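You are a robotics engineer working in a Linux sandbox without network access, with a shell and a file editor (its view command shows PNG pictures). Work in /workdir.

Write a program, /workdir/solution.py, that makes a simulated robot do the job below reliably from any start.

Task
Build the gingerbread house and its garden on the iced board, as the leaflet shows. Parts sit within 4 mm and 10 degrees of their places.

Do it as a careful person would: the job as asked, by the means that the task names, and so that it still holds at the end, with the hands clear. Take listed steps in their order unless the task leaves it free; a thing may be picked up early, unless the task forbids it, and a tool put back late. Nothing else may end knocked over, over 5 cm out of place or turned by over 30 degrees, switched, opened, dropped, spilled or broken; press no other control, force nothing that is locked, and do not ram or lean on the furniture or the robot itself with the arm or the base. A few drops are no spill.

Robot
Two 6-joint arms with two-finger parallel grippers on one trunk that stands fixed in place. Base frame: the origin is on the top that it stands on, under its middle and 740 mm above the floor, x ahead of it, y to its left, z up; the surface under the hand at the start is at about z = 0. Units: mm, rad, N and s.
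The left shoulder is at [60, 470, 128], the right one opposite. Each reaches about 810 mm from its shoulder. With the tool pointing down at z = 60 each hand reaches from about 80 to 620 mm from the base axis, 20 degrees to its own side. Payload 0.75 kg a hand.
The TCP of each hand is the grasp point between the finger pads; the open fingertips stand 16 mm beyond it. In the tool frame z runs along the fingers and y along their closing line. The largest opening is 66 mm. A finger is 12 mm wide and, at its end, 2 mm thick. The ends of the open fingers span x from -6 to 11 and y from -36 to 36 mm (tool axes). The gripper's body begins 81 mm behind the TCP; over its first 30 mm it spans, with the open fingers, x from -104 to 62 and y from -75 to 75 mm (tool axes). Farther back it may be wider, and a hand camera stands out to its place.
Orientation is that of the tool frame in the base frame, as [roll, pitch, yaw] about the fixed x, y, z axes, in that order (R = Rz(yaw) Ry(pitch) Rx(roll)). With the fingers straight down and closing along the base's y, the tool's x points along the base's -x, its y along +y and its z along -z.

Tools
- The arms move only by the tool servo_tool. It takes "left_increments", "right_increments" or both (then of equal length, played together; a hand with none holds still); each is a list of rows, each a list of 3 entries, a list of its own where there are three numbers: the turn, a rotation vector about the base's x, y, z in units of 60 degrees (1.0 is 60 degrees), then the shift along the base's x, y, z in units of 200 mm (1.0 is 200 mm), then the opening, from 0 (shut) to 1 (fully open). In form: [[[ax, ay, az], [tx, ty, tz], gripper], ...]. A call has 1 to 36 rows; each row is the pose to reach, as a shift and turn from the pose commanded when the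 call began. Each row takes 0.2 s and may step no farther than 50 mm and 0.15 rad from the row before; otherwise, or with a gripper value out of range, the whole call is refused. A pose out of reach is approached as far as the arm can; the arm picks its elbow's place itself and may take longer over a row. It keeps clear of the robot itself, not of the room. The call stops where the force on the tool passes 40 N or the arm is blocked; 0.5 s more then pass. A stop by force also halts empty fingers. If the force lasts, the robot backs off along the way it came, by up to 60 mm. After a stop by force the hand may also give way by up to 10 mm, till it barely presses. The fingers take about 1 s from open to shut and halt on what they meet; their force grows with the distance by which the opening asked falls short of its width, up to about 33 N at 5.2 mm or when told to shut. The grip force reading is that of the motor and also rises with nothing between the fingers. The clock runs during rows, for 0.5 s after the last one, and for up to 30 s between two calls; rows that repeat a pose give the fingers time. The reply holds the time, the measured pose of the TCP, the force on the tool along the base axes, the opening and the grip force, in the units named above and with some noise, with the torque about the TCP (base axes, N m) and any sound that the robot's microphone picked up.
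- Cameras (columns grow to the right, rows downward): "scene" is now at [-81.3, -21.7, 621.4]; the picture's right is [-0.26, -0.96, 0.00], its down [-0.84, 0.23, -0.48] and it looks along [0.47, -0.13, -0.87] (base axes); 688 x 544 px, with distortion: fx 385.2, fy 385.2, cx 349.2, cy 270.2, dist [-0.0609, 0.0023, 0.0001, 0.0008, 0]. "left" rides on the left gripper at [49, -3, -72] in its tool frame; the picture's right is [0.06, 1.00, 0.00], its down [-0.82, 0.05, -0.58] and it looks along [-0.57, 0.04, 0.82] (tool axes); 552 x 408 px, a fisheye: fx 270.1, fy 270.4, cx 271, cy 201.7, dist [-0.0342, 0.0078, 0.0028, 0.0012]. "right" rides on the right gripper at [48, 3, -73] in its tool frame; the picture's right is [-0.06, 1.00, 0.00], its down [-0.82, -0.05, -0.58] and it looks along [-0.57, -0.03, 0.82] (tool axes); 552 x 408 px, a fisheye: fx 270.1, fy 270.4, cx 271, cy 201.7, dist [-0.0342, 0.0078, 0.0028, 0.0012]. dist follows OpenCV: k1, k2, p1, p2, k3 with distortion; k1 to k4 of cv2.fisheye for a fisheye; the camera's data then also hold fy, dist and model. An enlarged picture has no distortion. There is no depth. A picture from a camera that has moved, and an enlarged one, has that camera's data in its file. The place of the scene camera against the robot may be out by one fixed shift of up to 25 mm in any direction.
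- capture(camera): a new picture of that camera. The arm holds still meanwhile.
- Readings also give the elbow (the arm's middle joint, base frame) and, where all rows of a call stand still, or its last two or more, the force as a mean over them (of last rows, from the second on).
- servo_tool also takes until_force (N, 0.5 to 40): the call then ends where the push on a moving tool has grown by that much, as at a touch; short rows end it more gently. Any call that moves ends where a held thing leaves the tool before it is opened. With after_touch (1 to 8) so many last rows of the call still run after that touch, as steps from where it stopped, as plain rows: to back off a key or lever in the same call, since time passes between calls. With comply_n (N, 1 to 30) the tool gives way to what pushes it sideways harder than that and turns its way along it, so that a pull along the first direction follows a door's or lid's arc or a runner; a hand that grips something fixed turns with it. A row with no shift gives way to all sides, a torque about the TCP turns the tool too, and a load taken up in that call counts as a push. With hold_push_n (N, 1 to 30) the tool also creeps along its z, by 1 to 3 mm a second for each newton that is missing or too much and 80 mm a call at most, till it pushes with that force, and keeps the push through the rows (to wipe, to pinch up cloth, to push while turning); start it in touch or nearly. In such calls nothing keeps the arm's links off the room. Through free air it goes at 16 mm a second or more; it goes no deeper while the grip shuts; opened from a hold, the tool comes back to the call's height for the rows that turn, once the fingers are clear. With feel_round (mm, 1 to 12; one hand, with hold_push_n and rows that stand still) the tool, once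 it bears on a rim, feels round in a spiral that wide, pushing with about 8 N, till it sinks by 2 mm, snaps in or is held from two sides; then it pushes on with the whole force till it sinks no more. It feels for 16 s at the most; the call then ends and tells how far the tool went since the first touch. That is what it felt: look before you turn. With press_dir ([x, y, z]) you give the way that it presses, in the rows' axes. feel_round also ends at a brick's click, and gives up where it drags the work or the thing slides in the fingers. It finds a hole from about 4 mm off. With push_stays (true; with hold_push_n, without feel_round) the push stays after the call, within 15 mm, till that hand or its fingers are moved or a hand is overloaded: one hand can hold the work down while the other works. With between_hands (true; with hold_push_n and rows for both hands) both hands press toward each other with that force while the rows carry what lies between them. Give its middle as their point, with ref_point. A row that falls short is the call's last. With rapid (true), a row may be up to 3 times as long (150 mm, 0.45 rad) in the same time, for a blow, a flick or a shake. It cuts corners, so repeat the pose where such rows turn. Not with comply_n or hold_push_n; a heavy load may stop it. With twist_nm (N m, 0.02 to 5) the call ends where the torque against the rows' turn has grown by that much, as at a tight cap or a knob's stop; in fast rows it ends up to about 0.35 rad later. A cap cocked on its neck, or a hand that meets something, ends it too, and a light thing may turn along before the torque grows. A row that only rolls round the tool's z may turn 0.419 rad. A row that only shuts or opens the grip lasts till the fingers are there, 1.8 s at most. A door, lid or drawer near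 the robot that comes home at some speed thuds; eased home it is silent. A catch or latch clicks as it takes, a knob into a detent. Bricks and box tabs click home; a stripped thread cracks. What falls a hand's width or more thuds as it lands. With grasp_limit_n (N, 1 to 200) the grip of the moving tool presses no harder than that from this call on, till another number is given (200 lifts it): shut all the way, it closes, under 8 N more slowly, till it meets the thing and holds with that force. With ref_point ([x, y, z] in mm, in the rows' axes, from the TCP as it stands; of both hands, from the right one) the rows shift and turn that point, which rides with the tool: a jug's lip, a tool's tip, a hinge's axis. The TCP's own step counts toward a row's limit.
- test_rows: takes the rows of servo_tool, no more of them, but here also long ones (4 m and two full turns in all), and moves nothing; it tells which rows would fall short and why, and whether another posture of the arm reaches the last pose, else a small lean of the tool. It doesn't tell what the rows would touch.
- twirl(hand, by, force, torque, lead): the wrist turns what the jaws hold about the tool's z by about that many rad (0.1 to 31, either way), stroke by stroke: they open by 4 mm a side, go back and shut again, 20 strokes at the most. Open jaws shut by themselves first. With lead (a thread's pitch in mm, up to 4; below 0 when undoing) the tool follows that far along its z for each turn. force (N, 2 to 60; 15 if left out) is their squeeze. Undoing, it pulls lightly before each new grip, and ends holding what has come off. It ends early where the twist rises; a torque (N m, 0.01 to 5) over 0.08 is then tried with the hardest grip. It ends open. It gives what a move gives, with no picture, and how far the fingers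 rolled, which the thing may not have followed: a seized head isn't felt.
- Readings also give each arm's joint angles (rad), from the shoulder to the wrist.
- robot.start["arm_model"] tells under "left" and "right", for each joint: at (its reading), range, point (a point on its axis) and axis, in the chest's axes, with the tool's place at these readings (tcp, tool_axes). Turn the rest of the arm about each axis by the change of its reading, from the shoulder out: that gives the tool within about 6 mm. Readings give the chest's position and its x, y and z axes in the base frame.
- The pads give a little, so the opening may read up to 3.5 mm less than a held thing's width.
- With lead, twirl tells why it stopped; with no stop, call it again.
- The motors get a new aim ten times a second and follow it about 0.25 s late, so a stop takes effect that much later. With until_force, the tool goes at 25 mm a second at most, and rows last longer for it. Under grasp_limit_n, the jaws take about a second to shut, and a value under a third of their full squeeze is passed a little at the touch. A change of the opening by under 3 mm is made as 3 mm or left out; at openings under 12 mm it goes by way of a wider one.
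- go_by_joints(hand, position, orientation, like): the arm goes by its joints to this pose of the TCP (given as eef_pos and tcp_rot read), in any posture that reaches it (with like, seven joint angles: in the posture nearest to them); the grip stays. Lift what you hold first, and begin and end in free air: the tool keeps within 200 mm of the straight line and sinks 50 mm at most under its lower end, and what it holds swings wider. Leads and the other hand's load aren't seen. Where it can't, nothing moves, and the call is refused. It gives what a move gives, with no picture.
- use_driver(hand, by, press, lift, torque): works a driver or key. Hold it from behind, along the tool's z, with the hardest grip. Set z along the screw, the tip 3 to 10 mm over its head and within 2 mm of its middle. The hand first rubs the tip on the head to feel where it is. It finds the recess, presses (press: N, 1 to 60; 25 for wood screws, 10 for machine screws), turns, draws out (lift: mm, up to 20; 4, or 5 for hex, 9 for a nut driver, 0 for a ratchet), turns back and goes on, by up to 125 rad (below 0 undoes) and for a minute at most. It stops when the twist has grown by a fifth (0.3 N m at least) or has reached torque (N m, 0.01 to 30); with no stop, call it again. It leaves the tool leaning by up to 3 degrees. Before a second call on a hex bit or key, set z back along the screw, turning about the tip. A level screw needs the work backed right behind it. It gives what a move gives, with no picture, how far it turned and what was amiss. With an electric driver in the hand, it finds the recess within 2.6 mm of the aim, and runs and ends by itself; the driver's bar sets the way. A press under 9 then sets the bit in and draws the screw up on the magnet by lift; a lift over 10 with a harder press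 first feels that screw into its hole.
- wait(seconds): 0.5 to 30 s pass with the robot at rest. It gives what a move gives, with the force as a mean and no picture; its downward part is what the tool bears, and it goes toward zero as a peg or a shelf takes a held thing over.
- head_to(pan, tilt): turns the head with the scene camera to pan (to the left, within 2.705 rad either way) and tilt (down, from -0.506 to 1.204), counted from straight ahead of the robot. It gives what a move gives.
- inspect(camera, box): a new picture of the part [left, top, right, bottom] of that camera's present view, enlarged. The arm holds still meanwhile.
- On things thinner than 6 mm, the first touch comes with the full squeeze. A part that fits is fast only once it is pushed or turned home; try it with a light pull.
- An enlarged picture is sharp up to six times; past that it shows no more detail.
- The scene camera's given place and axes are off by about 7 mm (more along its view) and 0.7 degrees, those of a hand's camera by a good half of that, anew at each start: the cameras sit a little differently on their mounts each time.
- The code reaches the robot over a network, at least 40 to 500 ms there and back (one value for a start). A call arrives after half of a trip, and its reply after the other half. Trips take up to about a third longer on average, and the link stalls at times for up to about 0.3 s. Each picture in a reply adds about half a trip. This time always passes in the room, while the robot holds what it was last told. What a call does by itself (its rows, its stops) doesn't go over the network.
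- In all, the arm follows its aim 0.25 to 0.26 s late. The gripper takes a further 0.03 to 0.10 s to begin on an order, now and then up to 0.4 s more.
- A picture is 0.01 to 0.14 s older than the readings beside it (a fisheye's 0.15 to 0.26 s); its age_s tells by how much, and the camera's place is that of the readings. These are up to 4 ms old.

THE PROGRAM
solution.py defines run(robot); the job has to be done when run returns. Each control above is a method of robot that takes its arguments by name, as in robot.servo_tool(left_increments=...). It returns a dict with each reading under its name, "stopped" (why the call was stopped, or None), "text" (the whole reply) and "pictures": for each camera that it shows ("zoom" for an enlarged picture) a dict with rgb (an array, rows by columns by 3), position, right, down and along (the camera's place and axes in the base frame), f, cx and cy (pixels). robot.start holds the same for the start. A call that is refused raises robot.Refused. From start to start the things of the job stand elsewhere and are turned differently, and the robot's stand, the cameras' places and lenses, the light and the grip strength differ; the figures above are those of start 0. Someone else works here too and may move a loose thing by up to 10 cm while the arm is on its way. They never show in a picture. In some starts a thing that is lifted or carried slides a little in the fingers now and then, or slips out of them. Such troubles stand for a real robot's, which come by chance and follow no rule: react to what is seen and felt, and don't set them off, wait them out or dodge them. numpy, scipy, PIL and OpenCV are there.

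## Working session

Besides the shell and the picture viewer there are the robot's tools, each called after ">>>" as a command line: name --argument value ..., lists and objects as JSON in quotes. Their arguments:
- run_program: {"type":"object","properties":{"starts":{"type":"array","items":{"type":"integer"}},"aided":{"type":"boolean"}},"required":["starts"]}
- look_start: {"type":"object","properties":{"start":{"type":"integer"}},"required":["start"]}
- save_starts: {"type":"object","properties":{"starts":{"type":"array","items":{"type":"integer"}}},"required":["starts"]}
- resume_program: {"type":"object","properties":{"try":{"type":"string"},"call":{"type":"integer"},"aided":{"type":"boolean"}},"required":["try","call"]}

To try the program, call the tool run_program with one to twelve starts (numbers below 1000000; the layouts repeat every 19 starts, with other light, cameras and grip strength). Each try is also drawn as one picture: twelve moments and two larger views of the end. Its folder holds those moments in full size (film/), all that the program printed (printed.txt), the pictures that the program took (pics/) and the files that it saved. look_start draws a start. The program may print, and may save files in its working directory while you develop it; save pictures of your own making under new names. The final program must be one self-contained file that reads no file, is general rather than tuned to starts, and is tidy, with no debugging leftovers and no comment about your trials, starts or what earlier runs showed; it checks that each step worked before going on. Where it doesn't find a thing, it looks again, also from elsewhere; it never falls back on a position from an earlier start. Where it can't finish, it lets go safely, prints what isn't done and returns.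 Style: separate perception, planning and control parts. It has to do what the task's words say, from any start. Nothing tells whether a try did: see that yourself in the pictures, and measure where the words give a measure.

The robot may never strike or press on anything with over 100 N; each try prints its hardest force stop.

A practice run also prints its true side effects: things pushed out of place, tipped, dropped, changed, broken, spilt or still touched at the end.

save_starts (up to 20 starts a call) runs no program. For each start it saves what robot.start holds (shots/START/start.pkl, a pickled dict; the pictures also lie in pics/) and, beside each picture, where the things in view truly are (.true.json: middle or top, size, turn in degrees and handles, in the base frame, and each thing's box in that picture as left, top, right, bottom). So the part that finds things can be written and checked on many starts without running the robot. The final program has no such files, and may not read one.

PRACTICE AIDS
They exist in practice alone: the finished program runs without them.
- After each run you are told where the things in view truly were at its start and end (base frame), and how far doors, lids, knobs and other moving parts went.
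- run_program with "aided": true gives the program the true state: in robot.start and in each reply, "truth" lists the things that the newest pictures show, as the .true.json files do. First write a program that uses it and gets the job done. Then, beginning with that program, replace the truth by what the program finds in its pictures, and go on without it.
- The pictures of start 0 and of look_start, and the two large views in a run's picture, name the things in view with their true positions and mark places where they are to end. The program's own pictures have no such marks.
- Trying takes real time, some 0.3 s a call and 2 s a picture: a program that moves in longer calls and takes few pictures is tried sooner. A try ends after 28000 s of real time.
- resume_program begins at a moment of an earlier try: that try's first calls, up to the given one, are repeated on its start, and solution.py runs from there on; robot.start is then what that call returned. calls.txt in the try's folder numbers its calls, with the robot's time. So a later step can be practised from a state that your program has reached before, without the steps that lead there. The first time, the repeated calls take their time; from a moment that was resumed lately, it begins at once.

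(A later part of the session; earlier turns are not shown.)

```bash
cd /workdir && cat src/55_eye.py src/60_control.py
```

```text
# ======================================================================================================================
# Control: cameras
# ======================================================================================================================

def camera_pose(picture):
    pose = shift(*picture["position"])
    pose[:3, :3] = Rotation.from_matrix(np.c_[picture["right"], picture["down"], picture["along"]]).as_matrix()
    return pose


class Eye:
    """One of the robot's cameras. It is settled once its pose has been corrected from its own pictures."""

    def __init__(self, robot, name, mount=None):
        self.robot, self.name, self.mount, self.settled = robot, name, mount, False
        picture = robot.capture(camera=name)["pictures"][name]
        self.frame = Frame(camera_pose(picture))
        self.frame.attach(mount)
        self.cast, self.size = colour_cast(picture["rgb"]), np.array(picture["rgb"].shape[1::-1])
        self.matrix = np.array([[picture["f"], 0, picture["cx"]], [0, picture["fy"], picture["cy"]], [0, 0, 1]])
        self.lens = cv2.fisheye if picture["model"] == "fisheye" else cv2
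        self.distortion = np.array(picture["dist"], float)

    def view(self, points=None):
        """A new picture without distortion, enlarged on the given points of the world or else of all in view."""
        low, high = np.zeros(2), self.size
        if points is not None:
            local = apply(inverse(self.frame.world), points)
            local[:, 2] = np.maximum(local[:, 2], 0.7 * np.linalg.norm(local[:, :2], axis=1))
            pixels = self.lens.projectPoints(local[None], np.zeros(3), np.zeros(3), self.matrix, self.distortion)[0]
            low, high = (np.clip(ends, 0, self.size) for ends in (pixels.min((0, 1)), pixels.max((0, 1))))
            half = np.maximum((high - low) / 2, self.size / 12)
            middle = np.clip((high + low) / 2, half, self.size - half)
            low, high = middle - half, middle + half
        reply = self.robot.inspect(camera=self.name, box=[int(value) for value in (*low, *high)])
        return View(reply["pictures"]["zoom"], self.frame, self.cast, self.mount)


# ======================================================================================================================
# Control: arms
# ======================================================================================================================

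ARM_SIDES = {"left": 1, "right": -1}
BRISK, STEADY, SLOW, GENTLE = 42.0, 32.0, 9.0, 3.0


class Setback(Exception):
    """A step didn't work. The job then takes stock and tries again."""


class Friction:
    """How far each joint rests from its command: a band, set by the joint's load, that is tuned from the readings."""

    MIDDLES = np.array([[0, 2.5, 6.5, 0, -1.0, 0.3], [0, 30.0, 0, 4.0, 7.0, 0]]) / 1000
    HALF_WIDTHS = np.array([[2.6, 9.0, 9.0, 2.3, 4.6, 3.2], [0, 15.0, 0, 0, 0, 0]]) / 1000
    LASTING, LOCAL, NOISE = np.array([1.0, 1.5]) / 1000, np.array([2.5, 1.5]) / 1000, 0.0008

    def __init__(self, linkage):
        self.linkage = linkage
        self.tuning = np.zeros((6, 4))
        self.doubt = np.tile(np.diag(np.r_[self.LASTING, self.LOCAL] ** 2), (6, 1, 1))

    def lag(self, joints, ways):
        """Reading minus command after a move in these directions; a way of 0 gives the middle of the band."""
        loads, tuning = self.linkage.loads(joints), self.tuning[:, :2] + self.tuning[:, 2:]
        middle = self.MIDDLES[0] + self.MIDDLES[1] * loads + tuning[:, 0]
        half_width = self.HALF_WIDTHS[0] + self.HALF_WIDTHS[1] * np.abs(loads) + tuning[:, 1]
        return middle - ways * np.maximum(half_width, 0)

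    def forget(self, distance):
        """What was tuned for one posture fades on the way to another."""
        keep = np.r_[1, 1, [np.exp(-distance / 0.5)] * 2]
        self.tuning *= keep
        self.doubt = self.doubt * np.outer(keep, keep) + np.diag((1 - keep ** 2) * np.r_[0, 0, self.LOCAL] ** 2)

    def learn(self, ways, errors):
        for joint in np.flatnonzero(ways):
            slope = np.array([1, -ways[joint]] * 2)
            gain = self.doubt[joint] @ slope / (slope @ self.doubt[joint] @ slope + self.NOISE ** 2)
            self.tuning[joint] += gain * np.clip(errors[joint], -0.012, 0.012)
            self.doubt[joint] -= np.outer(gain, slope @ self.doubt[joint])


class Arm:
    """One arm. Its tool frame follows the readings through the arm's model and a correction from the latest look."""

    READING_WEIGHT = np.linalg.inv(spread(0.12, 0.05))
    JOINT_WEIGHT = np.eye(6) / 0.00055 ** 2

    def __init__(self, robot, side):
        self.robot, self.side, self.sign = robot, side, ARM_SIDES[side]
        self.model = ArmModel((60, 470 * self.sign, 128))
        self.linkage, self.friction = self.model.linkage, Friction(self.model.linkage)
        self.home = self.linkage.joints(shift(290, 480 * self.sign, 270) @ TOOL_DOWN)
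        self.tool, self.correction = Frame(np.eye(4)), np.eye(4)
        self.hand = Thing("hand", parent=self.tool)
        self.fingers = [Thing(f"finger {side}", parent=self.tool) for side in SIDES]
        self.opening, self.mishaps = FULL_OPENING, []
        self.eye = self.cargo = self.grasp = None
        self.read(robot.start)
        self.anchor()

    def read(self, reply):
        pose = shift(*reply[f"{self.side}_eef_pos"])
        pose[:3, :3] = Rotation.from_euler("xyz", reply[f"{self.side}_tcp_rot"]).as_matrix()
        joints = np.delete(reply[f"{self.side}_joint angles"], 2) * np.where([1, 0, 0, 1, 0, 1], -self.sign, 1)
        slopes = self.linkage.jacobian(joints)
        pull = slopes.T @ self.READING_WEIGHT @ between(self.linkage.tool(joints), pose)
        self.joints = joints + np.linalg.solve(self.JOINT_WEIGHT + slopes.T @ self.READING_WEIGHT @ slopes, pull)
        self.width = reply[f"{self.side}_grip_width"]
        self.correct(self.correction)
        for side, finger in zip(SIDES, self.fingers):
            finger.pose = shift(y=side * self.width / 2)

    def correct(self, correction):
        self.correction, self.tool.pose = correction, self.model.tool(self.joints) @ correction

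    def trust_look(self):
        """Keep the tool's pose that a fit has given, for the moves near by."""
        self.correct(inverse(self.model.tool(self.joints)) @ self.tool.pose)

    def joints_for(self, tool):
        return self.model.joints(tool @ inverse(self.correction))

    def aversion(self, joints):
        """The cost of postures near those in which something went wrong."""
        return sum(1.5 * np.exp(-((joints - mishap) ** 2).sum(-1) / 0.25 ** 2) for mishap in self.mishaps)

    def anchor(self):
        """Command the pose in which the arm rests, so that the command is known."""
        self.command = self.joints - self.friction.lag(self.joints, np.zeros(6))
        pose = self.linkage.tool(self.command)
        with contextlib.suppress(self.robot.Refused):
            self.read(self.robot.go_by_joints(hand=self.side, position=pose[:3, 3].tolist(),
                                              orientation=Rotation.from_matrix(pose[:3, :3]).as_euler("xyz").tolist()))

    def send(self, commands, **options):
        start = self.linkage.tool(self.command)
        rows = [[(to_twist(pose @ inverse(start))[3:] / (60 * DEG)).tolist(),
                 ((pose - start)[:3, 3] / 200).tolist(), self.opening / FULL_OPENING]
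                for pose in self.linkage.tool(np.array(commands))]
        reply = self.robot.servo_tool(**{f"{self.side}_increments": rows}, **options)
        self.command = commands[-1]
        self.read(reply)
        if reply["stopped"] or "out of reach" in reply["text"]:
            self.mishaps.append(self.joints)
            self.anchor()
            raise Setback(f"the {self.side} arm was stopped: {reply['stopped'] or 'out of reach'}")

    def steps(self, corners, pace):
        """Joint angles after the first corner and through the others, at most pace mm apart."""
        path = []
        for start, end in zip(corners, corners[1:]):
            poses = self.linkage.tool(np.linspace(start, end, 13))
            moves = np.linalg.norm([between(*pair).reshape(2, 3) for pair in zip(poses, poses[1:])], axis=2).max(0)
            path += list(np.linspace(start, end, int(12 * max(moves * (1, 340)) / pace) + 2)[1:])
        return path

    def follow(self, legs, pace, touching=False):
        """Go through legs of joint angles, with a pause after each. The commands lead the joints by their friction."""
        path = [self.joints]
        for leg in legs:
            path += self.steps([path[-1], *leg], pace) + [leg[-1]]
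        self.friction.forget((np.abs(path[-1] - path[0]) * [1, 1, 1, 1, 1, 0.3]).max())
        resting, ways, commands = self.joints, np.zeros(6), [self.command]
        for joints in path[1:-1]:
            moving = np.abs(joints - resting) > 0.0009
            ways = np.where(moving, np.sign(joints - resting), ways)
            slack = moving * (resting - self.friction.lag(resting, ways) - commands[-1])
            if np.abs(slack).max() > 0.008:
                commands.append(commands[-1] + 0.8 * slack)
            resting = np.where(moving, joints, resting)
            commands.append(np.where(ways, resting - self.friction.lag(joints, ways), commands[-1]))
        commands = self.steps(commands, 48)
        for first in range(0, len(commands), 36):
            self.send(commands[first:first + 36])
        LOG("move", self.side, path[0], commands[0], path[-1], ways, self.command, self.joints, touching)
        if not touching:
            self.friction.learn(ways, self.joints - resting)

    def glide(self, tools, pace, touching=False):
        """Go in straight lines through these poses of the tool."""
        legs = []
        for start, end in zip([self.tool.pose, *tools], tools):
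            count = int(np.linalg.norm((end - start)[:3, 3]) / pace) + 2
            legs.append(self.joints_for(np.array([blend(start, end, share) for share in np.linspace(0, 1, count)[1:]])))
        if self.linkage.room(np.concatenate(legs)).min() < min(self.linkage.room(self.joints), 0) - 0.01:
            self.mishaps.append(self.joints)
            raise Setback(f"the {self.side} arm can't reach on from here")
        self.follow(legs, 1.5 * pace, touching)

    def miss(self, tool, frame):
        """The twist by which a frame that rides on the tool is off where it would be with the tool at this pose."""
        return between(tool @ frame, self.tool.pose @ frame)

    def settle(self, tool, frame, slack):
        """Correct the tool's pose until the frame is within the slack of its place along each of its axes."""
        for _ in range(3):
            if (np.abs(self.miss(tool, frame)) > np.r_[slack, [0.6 * DEG] * 3]).any():
                self.glide([tool], GENTLE)
        LOG("settle", self.side, self.miss(tool, frame) / np.repeat([1, DEG], 3))

    def grip(self, opening, force=200):
        self.opening = min(opening, FULL_OPENING)
        self.send([self.command], grasp_limit_n=force)
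```

```bash
cd /workdir && cat src/70_job.py dev/devlog.py show.py
```

```text
# ======================================================================================================================
# The job
# ======================================================================================================================

def misplacement(part, goal):
    """How far a part is from a goal, as a share of what is accepted."""
    twists = np.array([between(pose, part.world) for pose in goal @ symmetries(part.name)])
    distance = np.linalg.norm(part.centre - apply(goal, part.shape.centre))
    angle = np.linalg.norm(twists[:, 3:5] if is_round(part.name) else twists[:, 3:], axis=1).min()
    return max(distance / 3.2, angle / (8 * DEG))


class Job:
    TRIES, HOVER = 6, 12.0

    def __init__(self, robot):
        self.robot, self.scene, self.seats = robot, Scene(), leaflet_seats()
        self.arms = [Arm(robot, side) for side in ARM_SIDES]
        self.columns = [Thing("mast")] + [Thing("pedestal", shift(*arm.linkage.shoulder[:2])) for arm in self.arms]
        self.head, self.clutter = None, np.zeros(Heights.SIZE, np.float32)

    # Getting ready

    def wake(self):
        """Bring the arms out of the scene camera's way, and find the things."""
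        for arm in self.arms:
            rise = np.linspace(0, max(245 - arm.tool.pose[2, 3], 0), 3)
            arm.follow([arm.linkage.raised(arm.joints, rise), [arm.home]], BRISK)
        self.robot.head_to(pan=0, tilt=1.05)
        self.head = Eye(self.robot, "scene")
        for arm in self.arms:
            arm.eye = Eye(self.robot, arm.side, arm.hand)
            self.scene.grippers += [arm.hand, *arm.fingers]
        self.scene.search(self.head, [self.scene.board])
        self.scene.level(self.head)
        self.take_stock()

    def calibrate(self, arm):
        """Learn where the hand's camera sits from the fingers, and the arm's errors from the board."""
        board = self.scene.board
        for visit in range(12):
            if len(arm.model.sightings) < 6:
                self.travel(arm, self.planner(arm).vantage(arm, board.centre))
                if visit == 0:
                    self.align_eye(arm)
                arm.tool.doubt = spread(15, 4)
                fit = Fit([arm.tool], [(arm.eye.view(board.points), [board])], self.scene.bodies)
                spans = np.array([0, 0, 0, 9, 9, 6]) / (1 + len(arm.model.sightings) / 2)
                if verdict(fit.scan(arm.eye.frame.world, spans).refine((20, 12, 8, 5, 3)), [board]):
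                    fit.accept()
                    misfit = arm.model.learn(arm.joints, arm.tool.pose, arm.tool.doubt)
                    LOG("learn", arm.side, misfit)
                LOG("calibrate", arm.side, fit.departure() / np.repeat([1, DEG], 3), fit=fit)
                arm.correct(np.eye(4))
        self.travel(arm, arm.home)

    def align_eye(self, arm):
        arm.eye.frame.doubt = spread(3.5, 0.8)
        for opening in (20, 42, FULL_OPENING):
            arm.grip(opening)
            ends = box((-15, 15), np.multiply(SIDES, opening / 2 + 18), (-22, 22), BLACK)[0]
            fit = Fit([arm.eye.frame], [(arm.eye.view(apply(arm.tool.pose, ends)), arm.fingers)], arm.fingers)
            if verdict(fit.seek(arm.eye.frame.world, (9, 9, 8, 0, 0, 0)), arm.fingers):
                fit.accept()
            else:
                fit.undo()
            LOG("align", arm.side, fit.departure() / np.repeat([1, DEG], 3), fit=fit)

    # Looking and moving

    def take_stock(self):
        """With the arms out of the way, check the known things, search for lost ones and map what else is about."""
        for arm in self.arms:
            self.check_cargo(arm)
            if np.abs(arm.joints - arm.home).max() > 0.05:
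                self.travel(arm, arm.home)
        view = self.head.view()
        self.scene.review(self.head, view)
        self.clutter = Heights.of_clutter(Novelty(view, self.scene.bodies), self.columns)

    def check_cargo(self, arm):
        if arm.cargo and arm.width < arm.grasp.widths - 5.5:
            self.scene.lose(arm.cargo)
            arm.cargo = None
        return arm.cargo is not None

    def planner(self, arm=None, without=None):
        """A planner among all things but the given one; for one arm's moves, the other hand is among them."""
        bodies = self.columns + (self.scene.bodies if arm else self.scene.known)
        bodies = [body for body in bodies if body is not without and not (arm and body.rides_on(arm.tool))]
        return Planner(Heights(self.clutter, bodies), self.arms)

    def travel(self, arm, joints, descend=True):
        cargo = apply(arm.cargo.pose, skin(arm.cargo.name)) if arm.cargo else np.zeros((0, 3))
        legs = self.planner(arm).route(arm, arm.joints, joints, max(arm.width, arm.opening), cargo)
        if legs is None and joints is arm.home:
            legs = [arm.linkage.raised(arm.joints, np.arange(0.0, 181, 20)), [joints]]
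        if legs is None:
            arm.mishaps.append(joints)
            raise Setback("there is no free way")
        arm.follow(legs[:None if descend else 2], STEADY if arm.cargo else BRISK)

    def look(self, arm, part, focus, at_board):
        """Find how a part lies to the tool, and at the board how both lie to that."""
        board, held = self.scene.board, part.rides_on(arm.tool)
        arm.correct(np.eye(4))
        arm.tool.doubt = arm.model.doubt(arm.joints) + spread(0.6, 0.15)
        views = [eye.view(surroundings(focus, 18)) for eye in (arm.eye, self.head)[:1 + at_board]]
        if held:
            pivot, spans, carry = arm.tool.pose @ shift(*PAD), (9, 0, 9, 0, 12, 0), carry_twist(shift(*-PAD) @ part.pose)
            part.doubt = carry @ spread((2, 0.4, 2), (1, 3, 1 if part.name in BISCUITS else 3)) @ carry.T
        else:
            pivot, spans = shift(*part.centre), (10, 10, 0, 0, 0, 8)
            part.doubt_place(*part.play(2))
        free = [part] if held or at_board else [part, arm.tool]
        fit = Fit(free, [(view, [part]) for view in views], self.scene.bodies).seek(pivot, spans)
        LOG("  first", between(fit.priors[0][0], part.pose) / np.repeat([1, DEG], 3))
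        if at_board and verdict(fit, [part]):
            board.doubt_place(*board.play(0.5))
            sights = [(views[0], [part, board]), (views[1], [part, board, *arm.fingers])]
            fit = Fit([part, arm.tool, board], sights, self.scene.bodies).refine((9, 5, 3))
        seen = any(verdict(fit, [part], view) for view in views)
        LOG("look", part.name, seen, between(fit.priors[0][0], part.pose) / np.repeat([1, DEG], 3), arm=arm, fit=fit)
        if not seen:
            fit.undo()
        arm.trust_look()
        return seen

    # Handling a part

    def take(self, arm, part, grasp, way):
        """Grip a part, coming from the side to which the way points."""
        arm.opening = min(grasp.widths + 2 * FINGER_GAP, FULL_OPENING)
        self.travel(arm, arm.joints_for(shift(*way) @ part.world @ grasp.poses))
        if not self.look(arm, part, part.points, False):
            raise Setback(f"the {part.name} isn't where it was")
        tool = part.world @ grasp.poses
        arm.glide([shift(*way) @ tool, tool], SLOW)
        arm.settle(tool, shift(*PAD), (1.3, 0.9, 1.3))
        if np.linalg.norm(arm.miss(tool, shift(*PAD))[:3]) > 3:
            arm.mishaps.append(arm.joints)
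            raise Setback(f"the fingers didn't get round the {part.name}")
        arm.grip(0, 6 if is_round(part.name) else 200)
        LOG("gripped", part.name, arm.width, grasp.widths)
        if not -4.5 < arm.width - grasp.widths < 2.5:
            arm.mishaps.append(arm.joints)
            arm.grip(grasp.widths + 2 * FINGER_GAP)
            raise Setback(f"the fingers missed the {part.name}")
        part.parent, part.pose = arm.tool, inverse(grasp.poses)
        arm.cargo, arm.grasp = part, grasp

    def release(self, arm, way):
        arm.cargo = None
        arm.grip(arm.grasp.widths + 2 * FINGER_GAP)
        arm.glide([shift(*way) @ arm.tool.pose], SLOW)

    def look_at_cargo(self, arm, goal):
        part = arm.cargo
        if not self.check_cargo(arm):
            raise Setback(f"the {part.name} slipped out")
        if not self.look(arm, part, np.r_[part.points, apply(goal, part.shape.points)], True):
            raise Setback(f"the {part.name} isn't seen in the fingers")

    def set_down(self, arm, goal, aside, parent):
        """Carry the cargo over its goal, line it up by sight, lower it and let go."""
        part, way = arm.cargo, way_out(goal)

        def tool(height, offset=0):
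            return shift(*height * way + offset) @ goal @ inverse(part.pose)

        self.travel(arm, arm.joints_for(tool(self.HOVER, aside)), descend=False)
        self.look_at_cargo(arm, goal)
        self.travel(arm, arm.joints_for(tool(self.HOVER, aside)))
        self.look_at_cargo(arm, goal)
        arm.settle(tool(self.HOVER), part.pose, (0.7, 0.45, 2))
        arm.glide([tool(0.3)], GENTLE, touching=True)
        miss = arm.miss(tool(0), part.pose)
        LOG("lowered", part.name, miss / np.repeat([1, DEG], 3))
        if miss[2] > 2.5:
            arm.glide([tool(self.HOVER)], SLOW)
            raise Setback(f"the {part.name} didn't go home")
        part.parent, part.pose, part.showing = None, goal, None
        part.attach(parent)
        self.release(arm, arm.grasp.lifts * way)
        if not self.look(arm, part, part.points, True):
            raise Setback(f"the {part.name} didn't stay")
        LOG("placed", part.name, between(goal, part.world) / np.repeat([1, DEG], 3))

    def hand_over(self, plan):
        giver, part = plan.arm, plan.arm.cargo
        self.travel(giver, giver.joints_for(plan.goal @ inverse(part.pose)))
        self.look_at_cargo(giver, plan.goal)
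        self.take(plan.taker, part, plan.taking, -60 * (part.world @ plan.taking.poses)[:3, 2])
        self.release(giver, -60 * giver.tool.pose[:3, 2])
        self.travel(giver, giver.home)

    # The leaflet's steps

    def goal_of(self, seat):
        return self.scene.board.world @ seat.pose

    def filler(self, seat):
        """The part that sits in a seat, if one does."""
        return next((part for part in self.scene.known
                     if part.name == seat.name and misplacement(part, self.goal_of(seat)) < 1), None)

    def choose(self, seat):
        """The part for a seat, and the plan for it."""
        goal, options = self.goal_of(seat), []
        seated = [self.filler(other) for other in self.seats]
        parts = [part for part in self.scene.known if part.name == seat.name and part not in seated]
        for arm in self.arms:
            if arm.cargo:
                held = Grasps(*(np.array([value]) for value in (inverse(arm.cargo.pose), *arm.grasp[1:])))
                return arm.cargo, self.planner(without=arm.cargo).plan(seat.name, {arm: held}, goal)
        for part in [part for part in parts if np.linalg.norm(part.centre - goal[:3, 3]) < 12 + np.linalg.norm(part.shape.centre)] or parts:
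            planner = self.planner(without=part)
            options.append((part, planner.plan(seat.name, planner.holds(part), goal)))
        if not options:
            raise Setback(f"no {seat.name} is to be seen")
        return min(options, key=lambda option: option[1].cost)

    def fill(self, seat):
        part, plan = self.choose(seat)
        if not plan.arm or not plan.arm.cargo:
            if not self.scene.confirm(self.head, part) and part.lost:
                raise Setback(f"the {part.name} has moved")
        if not plan.arm:
            raise Setback(f"the {part.name} can't be brought there")
        arm = plan.arm
        LOG("plan", seat.label, arm.side, plan.kind, plan.cost, to_twist(plan.grasp.poses), plan.grasp.lifts)
        if not arm.cargo:
            way = way_out(part.world)
            self.take(arm, part, plan.grasp, plan.grasp.lifts * way)
            arm.glide([shift(*20 * way) @ arm.tool.pose], SLOW)
        if plan.kind == "hand":
            self.hand_over(plan)
        elif plan.kind == "top":
            self.set_down(arm, plan.goal, 0, None)
        else:
            board = self.scene.board
            self.set_down(arm, plan.goal, board.pose[:3, :3] @ seat.aside, board)

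    def build(self):
        tries = dict.fromkeys((seat.label for seat in self.seats), 0)
        while seat := next((seat for seat in self.seats if tries[seat.label] < self.TRIES and not self.filler(seat)), None):
            tries[seat.label] += 1
            LOG("step", seat.label, job=self)
            try:
                self.fill(seat)
            except Setback as setback:
                print(f"{seat.label}: {setback}")
            self.take_stock()
        return [seat.label for seat in self.seats if not self.filler(seat)]


def run(robot):
    job = Job(robot)
    job.wake()
    for arm in job.arms:
        job.calibrate(arm)
    job.take_stock()
    missing = job.build()
    print("Not done: " + ", ".join(missing) if missing else "The house and its garden are built.")


import time as _time, pickle as _pickle, os as _os, traceback as _tb
np.set_printoptions(suppress=True, linewidth=220, precision=2)
_S = dict(n=0, t0=_time.time(), robot=None, steps=0)
def _fmt(a):
    if isinstance(a, (float, np.floating)): return '%.2f' % a
    return str(a)
def _w(line):
    with open('log.txt', 'a') as f: f.write(line + '\n')
def _draw(fit, view):
    im = np.ascontiguousarray(view.rgb[:, :, ::-1].astype(np.uint8))
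    for o, found, w in fit.matches:
        if o.view is view:
            px = view.project(apply(o.body.world, o.points))[0]; e = misfit(o, found, [])[0]
            for p, ee, ww in zip(px, e, w):
                c = (0, 255, 0) if ww > 0 and abs(ee) < 1.5 else (0, 160, 255) if ww > 0 else (255, 0, 255)
                cv2.circle(im, (int(p[0] * 8), int(p[1] * 8)), 8, c, -1, cv2.LINE_AA, 3)
    return cv2.resize(im, (int(im.shape[1] * 544 / im.shape[0]), 544))
def LOG(tag, *a, fit=None, arm=None, job=None):
    R = _S['robot']
    if tag == 'move':
        with open('moves.pkl', 'ab') as f: _pickle.dump((R.n, *a), f)
        return
    line = '%4d c%d %s ' % (_time.time() - _S['t0'], R.n, tag) + ' '.join(map(_fmt, a))
    if arm is not None: line += ' corr ' + str(between(arm.model.tool(arm.joints), arm.tool.pose) / np.repeat([1, DEG], 3))
    if fit is not None:
        _S['n'] += 1
        line += ' #%d ' % _S['n'] + ' | '.join(' '.join('%d/%d' % fit.support(t, v) for t in ts[:4]) for v, ts in fit.sights)
        _os.makedirs('fits', exist_ok=True)
        cv2.imwrite('fits/%03d.jpg' % _S['n'], np.hstack([_draw(fit, v) for v, _ in fit.sights]), [1, 85])
    if job is not None:
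        _S['steps'] += 1
        _os.makedirs('state', exist_ok=True)
        with open('state/%d.pkl' % R.n, 'wb') as f: _P(f).dump(job)
        if _S['steps'] > DEV.get('steps', 999): _w(line); raise _Done
    _w(line)
class _Done(Exception): pass
class _P(_pickle.Pickler):
    def persistent_id(s, o):
        if o is _S['robot']: return 'robot'
        if isinstance(o, Shape): return next(k for k, v in SHAPES.items() if v is o)
        if isinstance(o, type) and globals().get(o.__name__) is o: return 'class ' + o.__name__
        if o is cv2: return 'cv2'
        if o is cv2.fisheye: return 'fisheye'
class _U(_pickle.Unpickler):
    def persistent_load(s, k):
        if k.startswith('class '): return globals()[k[6:]]
        return {'robot': _S['robot'], 'cv2': cv2, 'fisheye': cv2.fisheye}.get(k) or SHAPES[k]
class _Robot:
    def __init__(s, r): s.r = r; s.n = DEV.get('call', 0); s.start = r.start; s.Refused = r.Refused; s.spent = 0; s.truth = {}
    def __getattr__(s, name):
        def call(**k):
            t = _time.time()
            try: r = getattr(s.r, name)(**k)
            finally: s.n += 1; s.spent += _time.time() - t
            extra = [l for l in r['text'].split('\n') if not l.startswith(('left', 'right', 'time_s', 'chest', 'head pan')) and name in ('servo_tool', 'go_by_joints') and l.strip()]
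            if r.get('stopped') or extra: _w('     c%d !! %s %s' % (s.n, r.get('stopped'), ' / '.join(extra)[:300]))
            if 'truth' in r:
                with open('truth.pkl', 'ab') as f: _pickle.dump((s.n, r['truth']), f)
            return r
        return call
_run, _print = run, print
def print(*a): _w('     PRINT ' + ' '.join(map(str, a))); _print(*a)
def run(robot):
    R = _S['robot'] = _Robot(robot)
    try:
        if 'resume' in DEV:
            job = _U(open('/workdir/runs/%s/state/%d.pkl' % (DEV['resume'], DEV['call']), 'rb')).load()
            DEV.get('then', lambda job: print(job.build()))(job)
        else: DEV.get('run', _run)(R)
    except _Done: pass
    except Exception: _w(_tb.format_exc()); raise
    finally: print('real %.0f s, robot calls %.0f s, cpu %.0f s' % (_time.time() - _S['t0'], R.spent, _time.process_time()))
import sys,glob,cv2,numpy as np
d=glob.glob('/workdir/runs/'+sys.argv[1]+'*')[0] if '_' not in sys.argv[1] else '/workdir/runs/'+sys.argv[1]
sc=float(sys.argv[2]); ims=[]
for n in sys.argv[3:]:
    im=cv2.imread(f'{d}/fits/{int(n):03d}.jpg'); im=cv2.resize(im,None,fx=sc,fy=sc,interpolation=cv2.INTER_AREA)
    cv2.putText(im,n,(4,18),0,.6,(0,255,255),2); ims.append(im)
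rows=[[]]
for im in ims:
    if sum(i.shape[1] for i in rows[-1])+im.shape[1]>1560 and rows[-1]: rows.append([])
    rows[-1].append(im)
rows=[np.hstack(r) for r in rows]; W=max(r.shape[1] for r in rows)
cv2.imwrite('/workdir/v/a.png',np.vstack([np.pad(r,((0,0),(0,W-r.shape[1]),(0,0))) for r in rows]))
```

```bash
cd /workdir && cut -c1-230 runs/013_start4/log.txt | tail -n 75; python show.py 013_start4 0.55 38 39 40 41 42 43
```

```text
 239 c119 confirm wall True #44 158/164
 239 c119 plan right wall left seat 1.26 [-28.06   0.    53.89   0.     2.44   0.  ] 30
 244 c121   first [-0.16 -0.43  0.95 -0.21  0.37 -0.12]
 244 c121 look wall True [-0.16 -0.43  0.95 -0.21  0.37 -0.12] corr [ 0.45 -0.09  0.44  0.01  0.02 -0.01] #45 131/186
 246 c122 settle left [ 0.43 -0.52  0.66 -0.    0.05  0.09]
 247 c123 gripped wall 4.90 6.80
 259 c127   first [ 2.95 -0.13 -0.11 -0.09 -1.3   0.38]
 259 c127 look wall False [ 2.95 -0.13 -0.11 -0.09 -1.3   0.38] corr [0. 0. 0. 0. 0. 0.] #46 38/70 | 0/0
     PRINT right wall: the wall isn't seen in the fingers
 268 c129 step right wall
 268 c129 plan right wall left seat 1.26 [-28.06   0.    53.89   0.     2.44   0.  ] 30
 279 c132   first [ 3.34  0.51 -0.34  0.46 -2.13 -0.  ]
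 279 c132 look wall False [ 3.34  0.51 -0.34  0.46 -2.13 -0.  ] corr [0. 0. 0. 0. 0. 0.] #47 33/75 | 0/0
     PRINT right wall: the wall isn't seen in the fingers
 288 c134 step right wall
 288 c134 plan right wall left seat 1.26 [-28.06   0.    53.89   0.     2.44   0.  ] 30
 298 c137   first [ 1.41  0.56 -0.42  0.63 -0.88  0.38]
 298 c137 look wall False [ 1.41  0.56 -0.42  0.63 -0.88  0.38] corr [0. 0. 0. 0. 0. 0.] #48 29/53 | 0/0
     PRINT right wall: the wall isn't seen in the fingers
 308 c139 step right wall
 308 c139 plan right wall left seat 1.26 [-28.06   0.    53.89   0.     2.44   0.  ] 30
 317 c142   first [ 3.54  0.39 -0.08  0.33 -2.37 -0.14]
 317 c142 look wall False [ 3.54  0.39 -0.08  0.33 -2.37 -0.14] corr [0. 0. 0. 0. 0. 0.] #49 34/75 | 0/0
     PRINT right wall: the wall isn't seen in the fingers
 325 c144 step right wall
 325 c144 plan right wall left seat 1.26 [-28.06   0.    53.89   0.     2.44   0.  ] 30
 334 c147   first [ 1.76  0.74 -0.14  0.79 -1.32  0.29]
 334 c147 look wall False [ 1.76  0.74 -0.14  0.79 -1.32  0.29] corr [0. 0. 0. 0. 0. 0.] #50 29/54 | 0/0
     PRINT right wall: the wall isn't seen in the fingers
 343 c149 step right wall
 343 c149 plan right wall left seat 1.26 [-28.06   0.    53.89   0.     2.44   0.  ] 30
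 351 c152   first [ 3.32  0.45 -0.25  0.38 -2.56 -0.05]
 351 c152 look wall False [ 3.32  0.45 -0.25  0.38 -2.56 -0.05] corr [0. 0. 0. 0. 0. 0.] #51 40/75 | 0/0
     PRINT right wall: the wall isn't seen in the fingers
 359 c154 step door gable
 360 c154 plan door gable left hand 3.57 [-28.06   0.    53.89   0.     2.44   0.  ] 30
 368 c157   first [ 0.63  0.55  0.83  0.74 -0.85 -0.13]
 369 c157 look wall True [-0.26  0.37  1.09 -0.02  0.47  0.41] corr [ 0.13 -1.    0.19  0.19 -0.14  0.09] #52 60/167 571/588 | 213/239 529/619 51/64 40/47
 375 c159   first [ 0.33  0.69 -0.49 -0.79  0.14 -0.06]
 375 c159 look wall False [ 0.33  0.69 -0.49 -0.79  0.14 -0.06] corr [ 0.15 -0.16 -0.18  0.02  0.03 -0.01] #53 51/113
     PRINT door gable: the wall isn't where it was
 390 c163 step door gable
 390 c163 plan door gable left hand 3.67 [-28.07  -0.11  52.16   0.     2.45  -0.02] 30
 399 c166   first [ 0.16 -0.24 -1.2  -0.05 -0.22 -0.2 ]
 399 c166 look wall True [-0.24  0.26  1.18  0.01  0.33  0.26] corr [ 0.01 -1.14  0.02  0.18 -0.16  0.08] #54 60/168 559/578 | 225/242 522/617 52/65 43/47
 404 c168   first [ 0.49  0.53 -0.54 -0.68 -0.14 -0.  ]
 404 c168 look wall True [ 0.49  0.53 -0.54 -0.68 -0.14 -0.  ] corr [ 0.17 -0.12 -0.21  0.01  0.03 -0.  ] #55 89/159
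 407 c169 settle right [ 0.14  0.65 -0.77 -0.18  0.16 -0.12]
 408 c170 gripped wall 0.00 6.80
     PRINT door gable: the fingers missed the wall
 424 c175 agreement wall 0.61 0.95
 425 c176 confirm wall False #56 8/293
 427 c177 examine wall [ 406. -588.] 0.84 0.04 #57 9/255
 429 c178 examine wall [ 374. -652.] 0.83 0.07 #58 20/284
 431 c179 examine wall [ 283. -502.] 0.81 0.02 #59 6/288
 432 c180 examine wall [ 443. -483.] 0.55 0.08 #60 22/269
 433 c180 step door gable
Traceback (most recent call last):
  File "solution.py", line 1943, in run
    else: DEV.get('run', _run)(R)
          ~~~~~~~~~~~~~~~~~~~~^^^
  File "solution.py", line 1871, in run
    missing = job.build()
  File "solution.py", line 1858, in build
    self.fill(seat)
    ~~~~~~~~~^^^^^^
  File "solution.py", line 1834, in fill
    if not self.scene.confirm(self.head, part) and part.lost:
           ~~~~~~~~~~~~~~~~~~^^^^^^^^^^^^^^^^^
  File "solution.py", line 1036, in confirm
    view = eye.view(surroundings(np.concatenate([target.points for target in targets]), 15))
                                 ~~~~~~~~~~~~~~^^^^^^^^^^^^^^^^^^^^^^^^^^^^^^^^^^^^^^^
ValueError: need at least one array to concatenate

     PRINT real 433 s, robot calls 393 s, cpu 41 s
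```

View /workdir/v/a.png

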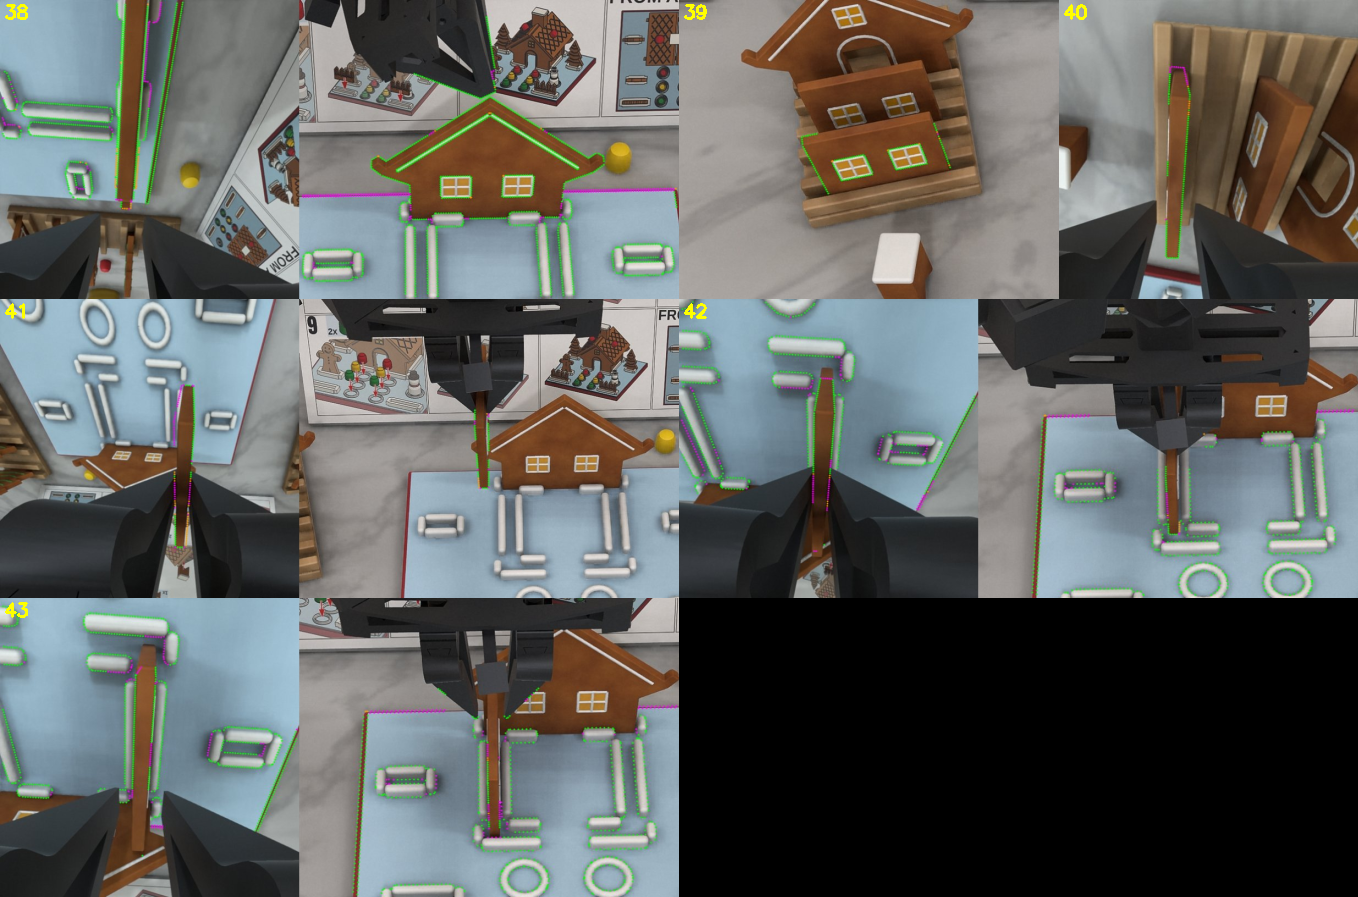

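```bash
cd /workdir && cut -c1-200 runs/013_start4/log.txt | sed -n 40,75p; python show.py 013_start4 1 42 46
```

```text
 113 c58 learn right 0.55
 113 c58 calibrate right [ 0.67 -0.22  0.08  0.1  -0.19 -0.12] #30 556/596
 117 c60 learn right 0.69
 117 c60 calibrate right [-0.16 -0.49  0.16  0.05 -0.26 -0.01] #31 624/628
 122 c62 step window gable
 124 c63 confirm window gable True #32 366/368
 124 c63 plan window gable left seat 0.27 [-3.9   0.   94.76  0.    2.62  0.  ] 35
 129 c65   first [-3.68 -0.43  2.09 -0.28  0.35  0.03]
 129 c65 look window gable True [-3.68 -0.43  2.09 -0.28  0.35  0.03] corr [ 0.35 -0.11  1.32  0.06 -0.08 -0.01] #33 218/249
 131 c67 settle left [-0.05  0.47  0.39  0.03 -0.17 -0.23]
 133 c68 gripped window gable 5.00 6.80
 141 c72   first [ 3.42  0.37 -2.53  0.6  -0.05  0.35]
 141 c72 look window gable True [-0.58  0.14  1.05  0.08  0.31  0.12] corr [ 0.17 -0.74  0.38  0.03 -0.3   0.12] #34 104/159 617/726 | 431/512 581/922 45/47 0/4
 147 c75   first [ 0.86  0.21 -1.55 -0.17 -0.56 -0.38]
 148 c75 look window gable True [-0.68  0.35  0.8   0.07  0.39  0.16] corr [ 0.13 -0.72  0.36  0.05 -0.3   0.06] #35 77/165 582/697 | 433/486 490/726 45/47 2/6
 151 c78 settle left [ 0.35 -1.07 -0.49 -0.17 -0.14 -0.16]
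 153 c79 lowered window gable [ 0.87  0.54  3.14 -0.08 -0.22  0.24]
     PRINT window gable: the window gable didn't go home
 162 c82 step window gable
 162 c82 plan window gable left seat 0.28 [-7.05 -0.06 96.99  0.    2.62 -0.01] 35
 172 c85   first [ 1.85 -0.56  1.11  0.29 -0.29 -0.14]
 172 c85 look window gable True [-1.18  0.1   0.33  0.1   0.05  0.1 ] corr [-0.87 -0.2   0.58  0.14 -0.09  0.12] #36 98/162 590/698 | 435/515 592/918 43/48 5/5
 178 c88   first [-0.24 -0.45 -2.8  -0.55 -0.    0.08]
 178 c88 look window gable True [-0.72  0.12  1.96  0.05  0.44  0.21] corr [ 0.56 -0.93  1.03 -0.   -0.33  0.11] #37 78/145 583/686 | 416/473 495/713 43/44 1/6
 182 c91 settle left [-0.14 -1.9  -0.16 -0.29  0.3  -0.2 ]
 184 c92 lowered window gable [ 0.1  -0.77  0.97 -0.07 -0.24  0.08]
 189 c96   first [-0.09  0.8  -0.47  0.46  0.19 -0.01]
 189 c96 look window gable True [-0.04 -1.    1.07  0.17 -0.04 -0.03] corr [ 0.22 -1.22  0.01 -0.01 -0.17  0.15] #38 229/309 502/562 | 490/525 533/724 45/50 24/26
 189 c96 placed window gable [-0.1  -0.06  0.62  0.63  0.14 -0.06]
 195 c98 step left wall
 197 c99 confirm wall True #39 148/156
 197 c99 plan left wall left seat 0.03 [ 0.7   0.   55.32  0.    2.97  0.  ] 30
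 202 c101   first [-1.03 -1.81  1.41 -2.07  0.18  0.49]
 202 c101 look wall True [-1.03 -1.81  1.41 -2.07  0.18  0.49] corr [ 0.04  0.04  0.78 -0.02 -0.02  0.01] #40 117/143
 204 c102 settle left [ 0.66  0.27  0.61  0.02 -0.01 -0.17]
 205 c103 gripped wall 4.80 6.80
```

View /workdir/v/a.png

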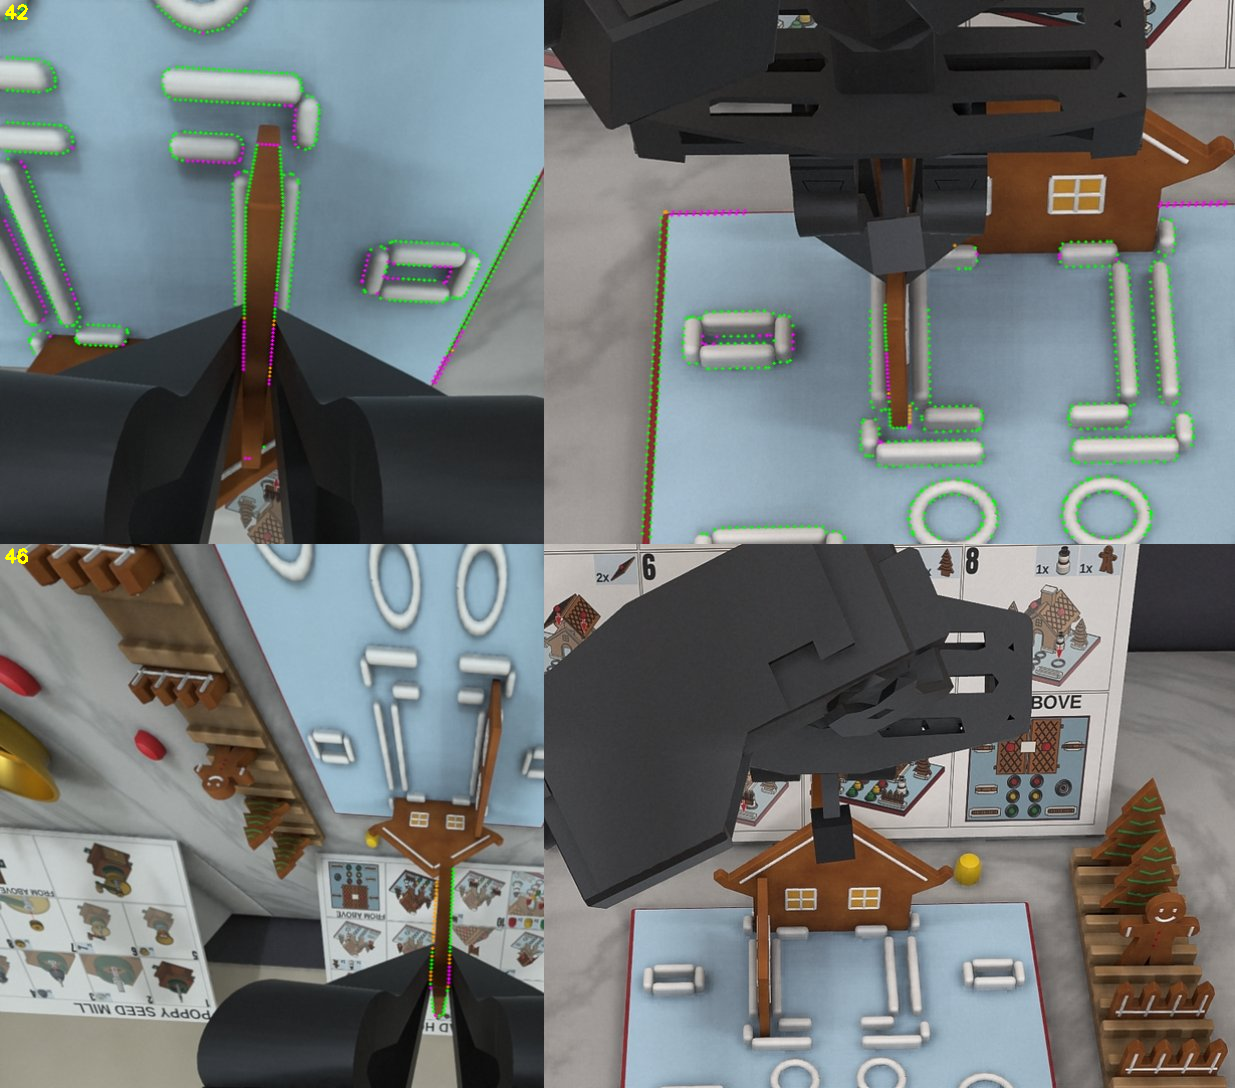

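```bash
cd /workdir && ls runs/013_start0; grep -v "calibrate\|learn\|align\|examine" runs/013_start0/log.txt | cut -c1-190 | tail -n 62; tail -5 runs/013_start0/calls.txt | cut -c1-200
```

```text
calls.txt
film
film.png
fits
log.txt
moves.pkl
pics
printed.txt
solution.py
state
truth.pkl
 334 c156 plan right wall right seat 0.71 [26.29 -0.33 54.06 -3.02 -0.03  0.77] 30
 346 c160   first [-0.51  0.28 -0.43  0.1   0.26 -0.03]
 346 c160 look wall True [-0.51  0.28 -0.43  0.1   0.26 -0.03] corr [0. 0. 0. 0. 0. 0.] #53 18/102 | 122/199
 352 c163   first [ 0.46 -1.51  0.31 -1.11 -0.61  0.72]
 352 c163 look wall False [ 0.46 -1.51  0.31 -1.11 -0.61  0.72] corr [0. 0. 0. 0. 0. 0.] #54 19/112 | 88/187
     PRINT right wall: the wall isn't seen in the fingers
 363 c166 step right wall
 363 c166 plan right wall right seat 0.71 [26.55 -0.5  54.6  -3.02 -0.03  0.77] 30
 374 c170   first [ 0.31 -0.33  0.49 -0.18 -0.1   0.12]
 374 c170 look wall True [ 0.31 -0.33  0.49 -0.18 -0.1   0.12] corr [0. 0. 0. 0. 0. 0.] #55 20/105 | 128/200
 380 c173   first [ 0.8  -0.97 -0.54 -0.98 -2.5   0.54]
 380 c173 look wall False [ 0.8  -0.97 -0.54 -0.98 -2.5   0.54] corr [0. 0. 0. 0. 0. 0.] #56 20/106 | 83/181
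     PRINT right wall: the wall isn't seen in the fingers
 392 c176 step right wall
 392 c176 plan right wall right seat 0.71 [26.34 -0.4  54.06 -3.02 -0.03  0.77] 30
 403 c180   first [-0.1  -0.   -0.02  0.18 -0.02  0.2 ]
 403 c180 look wall True [-0.1  -0.   -0.02  0.18 -0.02  0.2 ] corr [0. 0. 0. 0. 0. 0.] #57 18/105 | 125/196
 408 c183   first [ 0.96 -1.2  -0.2  -1.11 -2.38  0.57]
 408 c183 look wall False [ 0.96 -1.2  -0.2  -1.11 -2.38  0.57] corr [0. 0. 0. 0. 0. 0.] #58 19/106 | 93/186
     PRINT right wall: the wall isn't seen in the fingers
 420 c186 step door gable
 420 c186 plan door gable right seat 0.71 [26.46 -0.32 54.08 -3.02 -0.03  0.77] 30
 428 c189   first [ 0.69 -0.35  0.33 -0.4  -0.19 -0.13]
 428 c189 look wall True [ 0.83  0.15 -0.65  0.23 -0.6  -0.11] corr [-0.16  0.38  0.52 -0.33 -0.67  0.13] #59 8/106 446/535 | 240/272 466/511 6/40 0/0
 435 c192   first [-1.52 -0.36  0.4  -0.48  0.76 -0.09]
 436 c192 look wall True [ 0.97  0.11 -0.17  0.2  -0.43 -0.08] corr [-0.48 -0.22  0.26 -0.34 -0.48  0.11] #60 29/122 341/472 | 182/245 305/390 15/29 0/0
 439 c195 settle right [-0.13  0.55  0.83  0.11 -0.12  0.17]
 441 c196 lowered wall [ 0.26 -0.33  0.18 -0.11  0.1   0.  ]
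 446 c200   first [-0.09 -0.38  1.25 -2.31  0.6  -0.02]
 446 c200 look wall True [-0.09 -0.38  1.25 -2.31  0.6  -0.02] corr [0. 0. 0. 0. 0. 0.] #61 20/147 | 177/223
 446 c200 placed wall [-0.09 -0.38  1.25 -2.31  0.6  -0.02]
 451 c202 step door gable
 453 c203 confirm door gable True #62 359/368
 453 c203 plan door gable left seat 0.49 [-6.06  0.   93.89  0.    2.44  0.  ] 40
 458 c205   first [-4.88 -0.96  1.68 -0.69  0.58 -0.36]
 458 c205 look door gable True [-4.88 -0.96  1.68 -0.69  0.58 -0.36] corr [ 0.39 -0.07  1.3   0.08 -0.1  -0.02] #63 211/236
 460 c206 settle left [ 0.69  0.32 -0.6   0.16  0.37 -0.05]
 461 c207 gripped door gable 4.60 6.80
 469 c211   first [ 6.67  0.9  -1.85  0.45 -0.93  0.11]
 470 c211 look door gable True [-0.42  0.5   0.95  0.23  0.02  0.13] corr [ 0.19 -0.31  0.78  0.23 -0.01 -0.05] #64 50/91 412/488 | 282/359 315/383 39/46 9/10
 479 c214   first [-2.8  -2.24 -9.17 -0.98  2.66 -1.55]
 479 c214 look door gable True [-2.8  -2.24 -9.17 -0.98  2.66 -1.55] corr [0. 0. 0. 0. 0. 0.] #65 73/115 | 39/323
 488 c217 settle left [-0.34 -1.22 -2.03 -0.18  0.31 -0.18]
 491 c218 lowered door gable [0.6  0.8  3.57 0.42 0.03 0.02]
     PRINT door gable: the door gable didn't go home
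 506 c221 agreement board 0.81 0.87
 508 c222 confirm board True #66 550/598 39/73 0/141 237/310
 508 c222 agreement wall -0.04 0.89
 510 c223 confirm wall False #67 30/221
 510 c223 agreement door gable 0.74 0.92
 512 c224 confirm door gable True #68 290/367
 517 c226 step door gable
 517 c226 plan door gable left seat 0.51 [-16.99  -6.22  95.27  -0.01   2.42   0.  ] 40
 529 c229   first [-3.21 -0.94 -5.41 -0.17 -0.51  0.13]
 529 c229 look door gable True [-0.21 -0.33  1.58  0.05 -0.39  0.03] corr [-0.28 -0.88  0.53 -0.11  0.38  0.06] #71 3/94 384/485 | 268/356 363/449 35/42 16/18
 537 c232   first [-0.99 -0.75 -2.93 -0.2   0.77  0.09]
 537 c232 look door gable True [-0.99 -0.75 -2.93 -0.2   0.77  0.09] corr [0. 0. 0. 0. 0. 0.] #72 1/137 | 209/335
 541 c235 settle left [ 1.32 -0.34  3.5   0.06 -0.18 -0.15]
 544 c236 lowered door gable [ 1.05  4.    6.03  0.82 -0.65 -0.18]
     PRINT door gable: the door gable didn't go home
 563 c241 step door gable
     PRINT real 563 s, robot calls 514 s, cpu 50 s
237 453.9 s servo_tool
238 462.0 s servo_tool
239 462.2 s inspect
240 462.8 s inspect
241 463.3 s inspect
```

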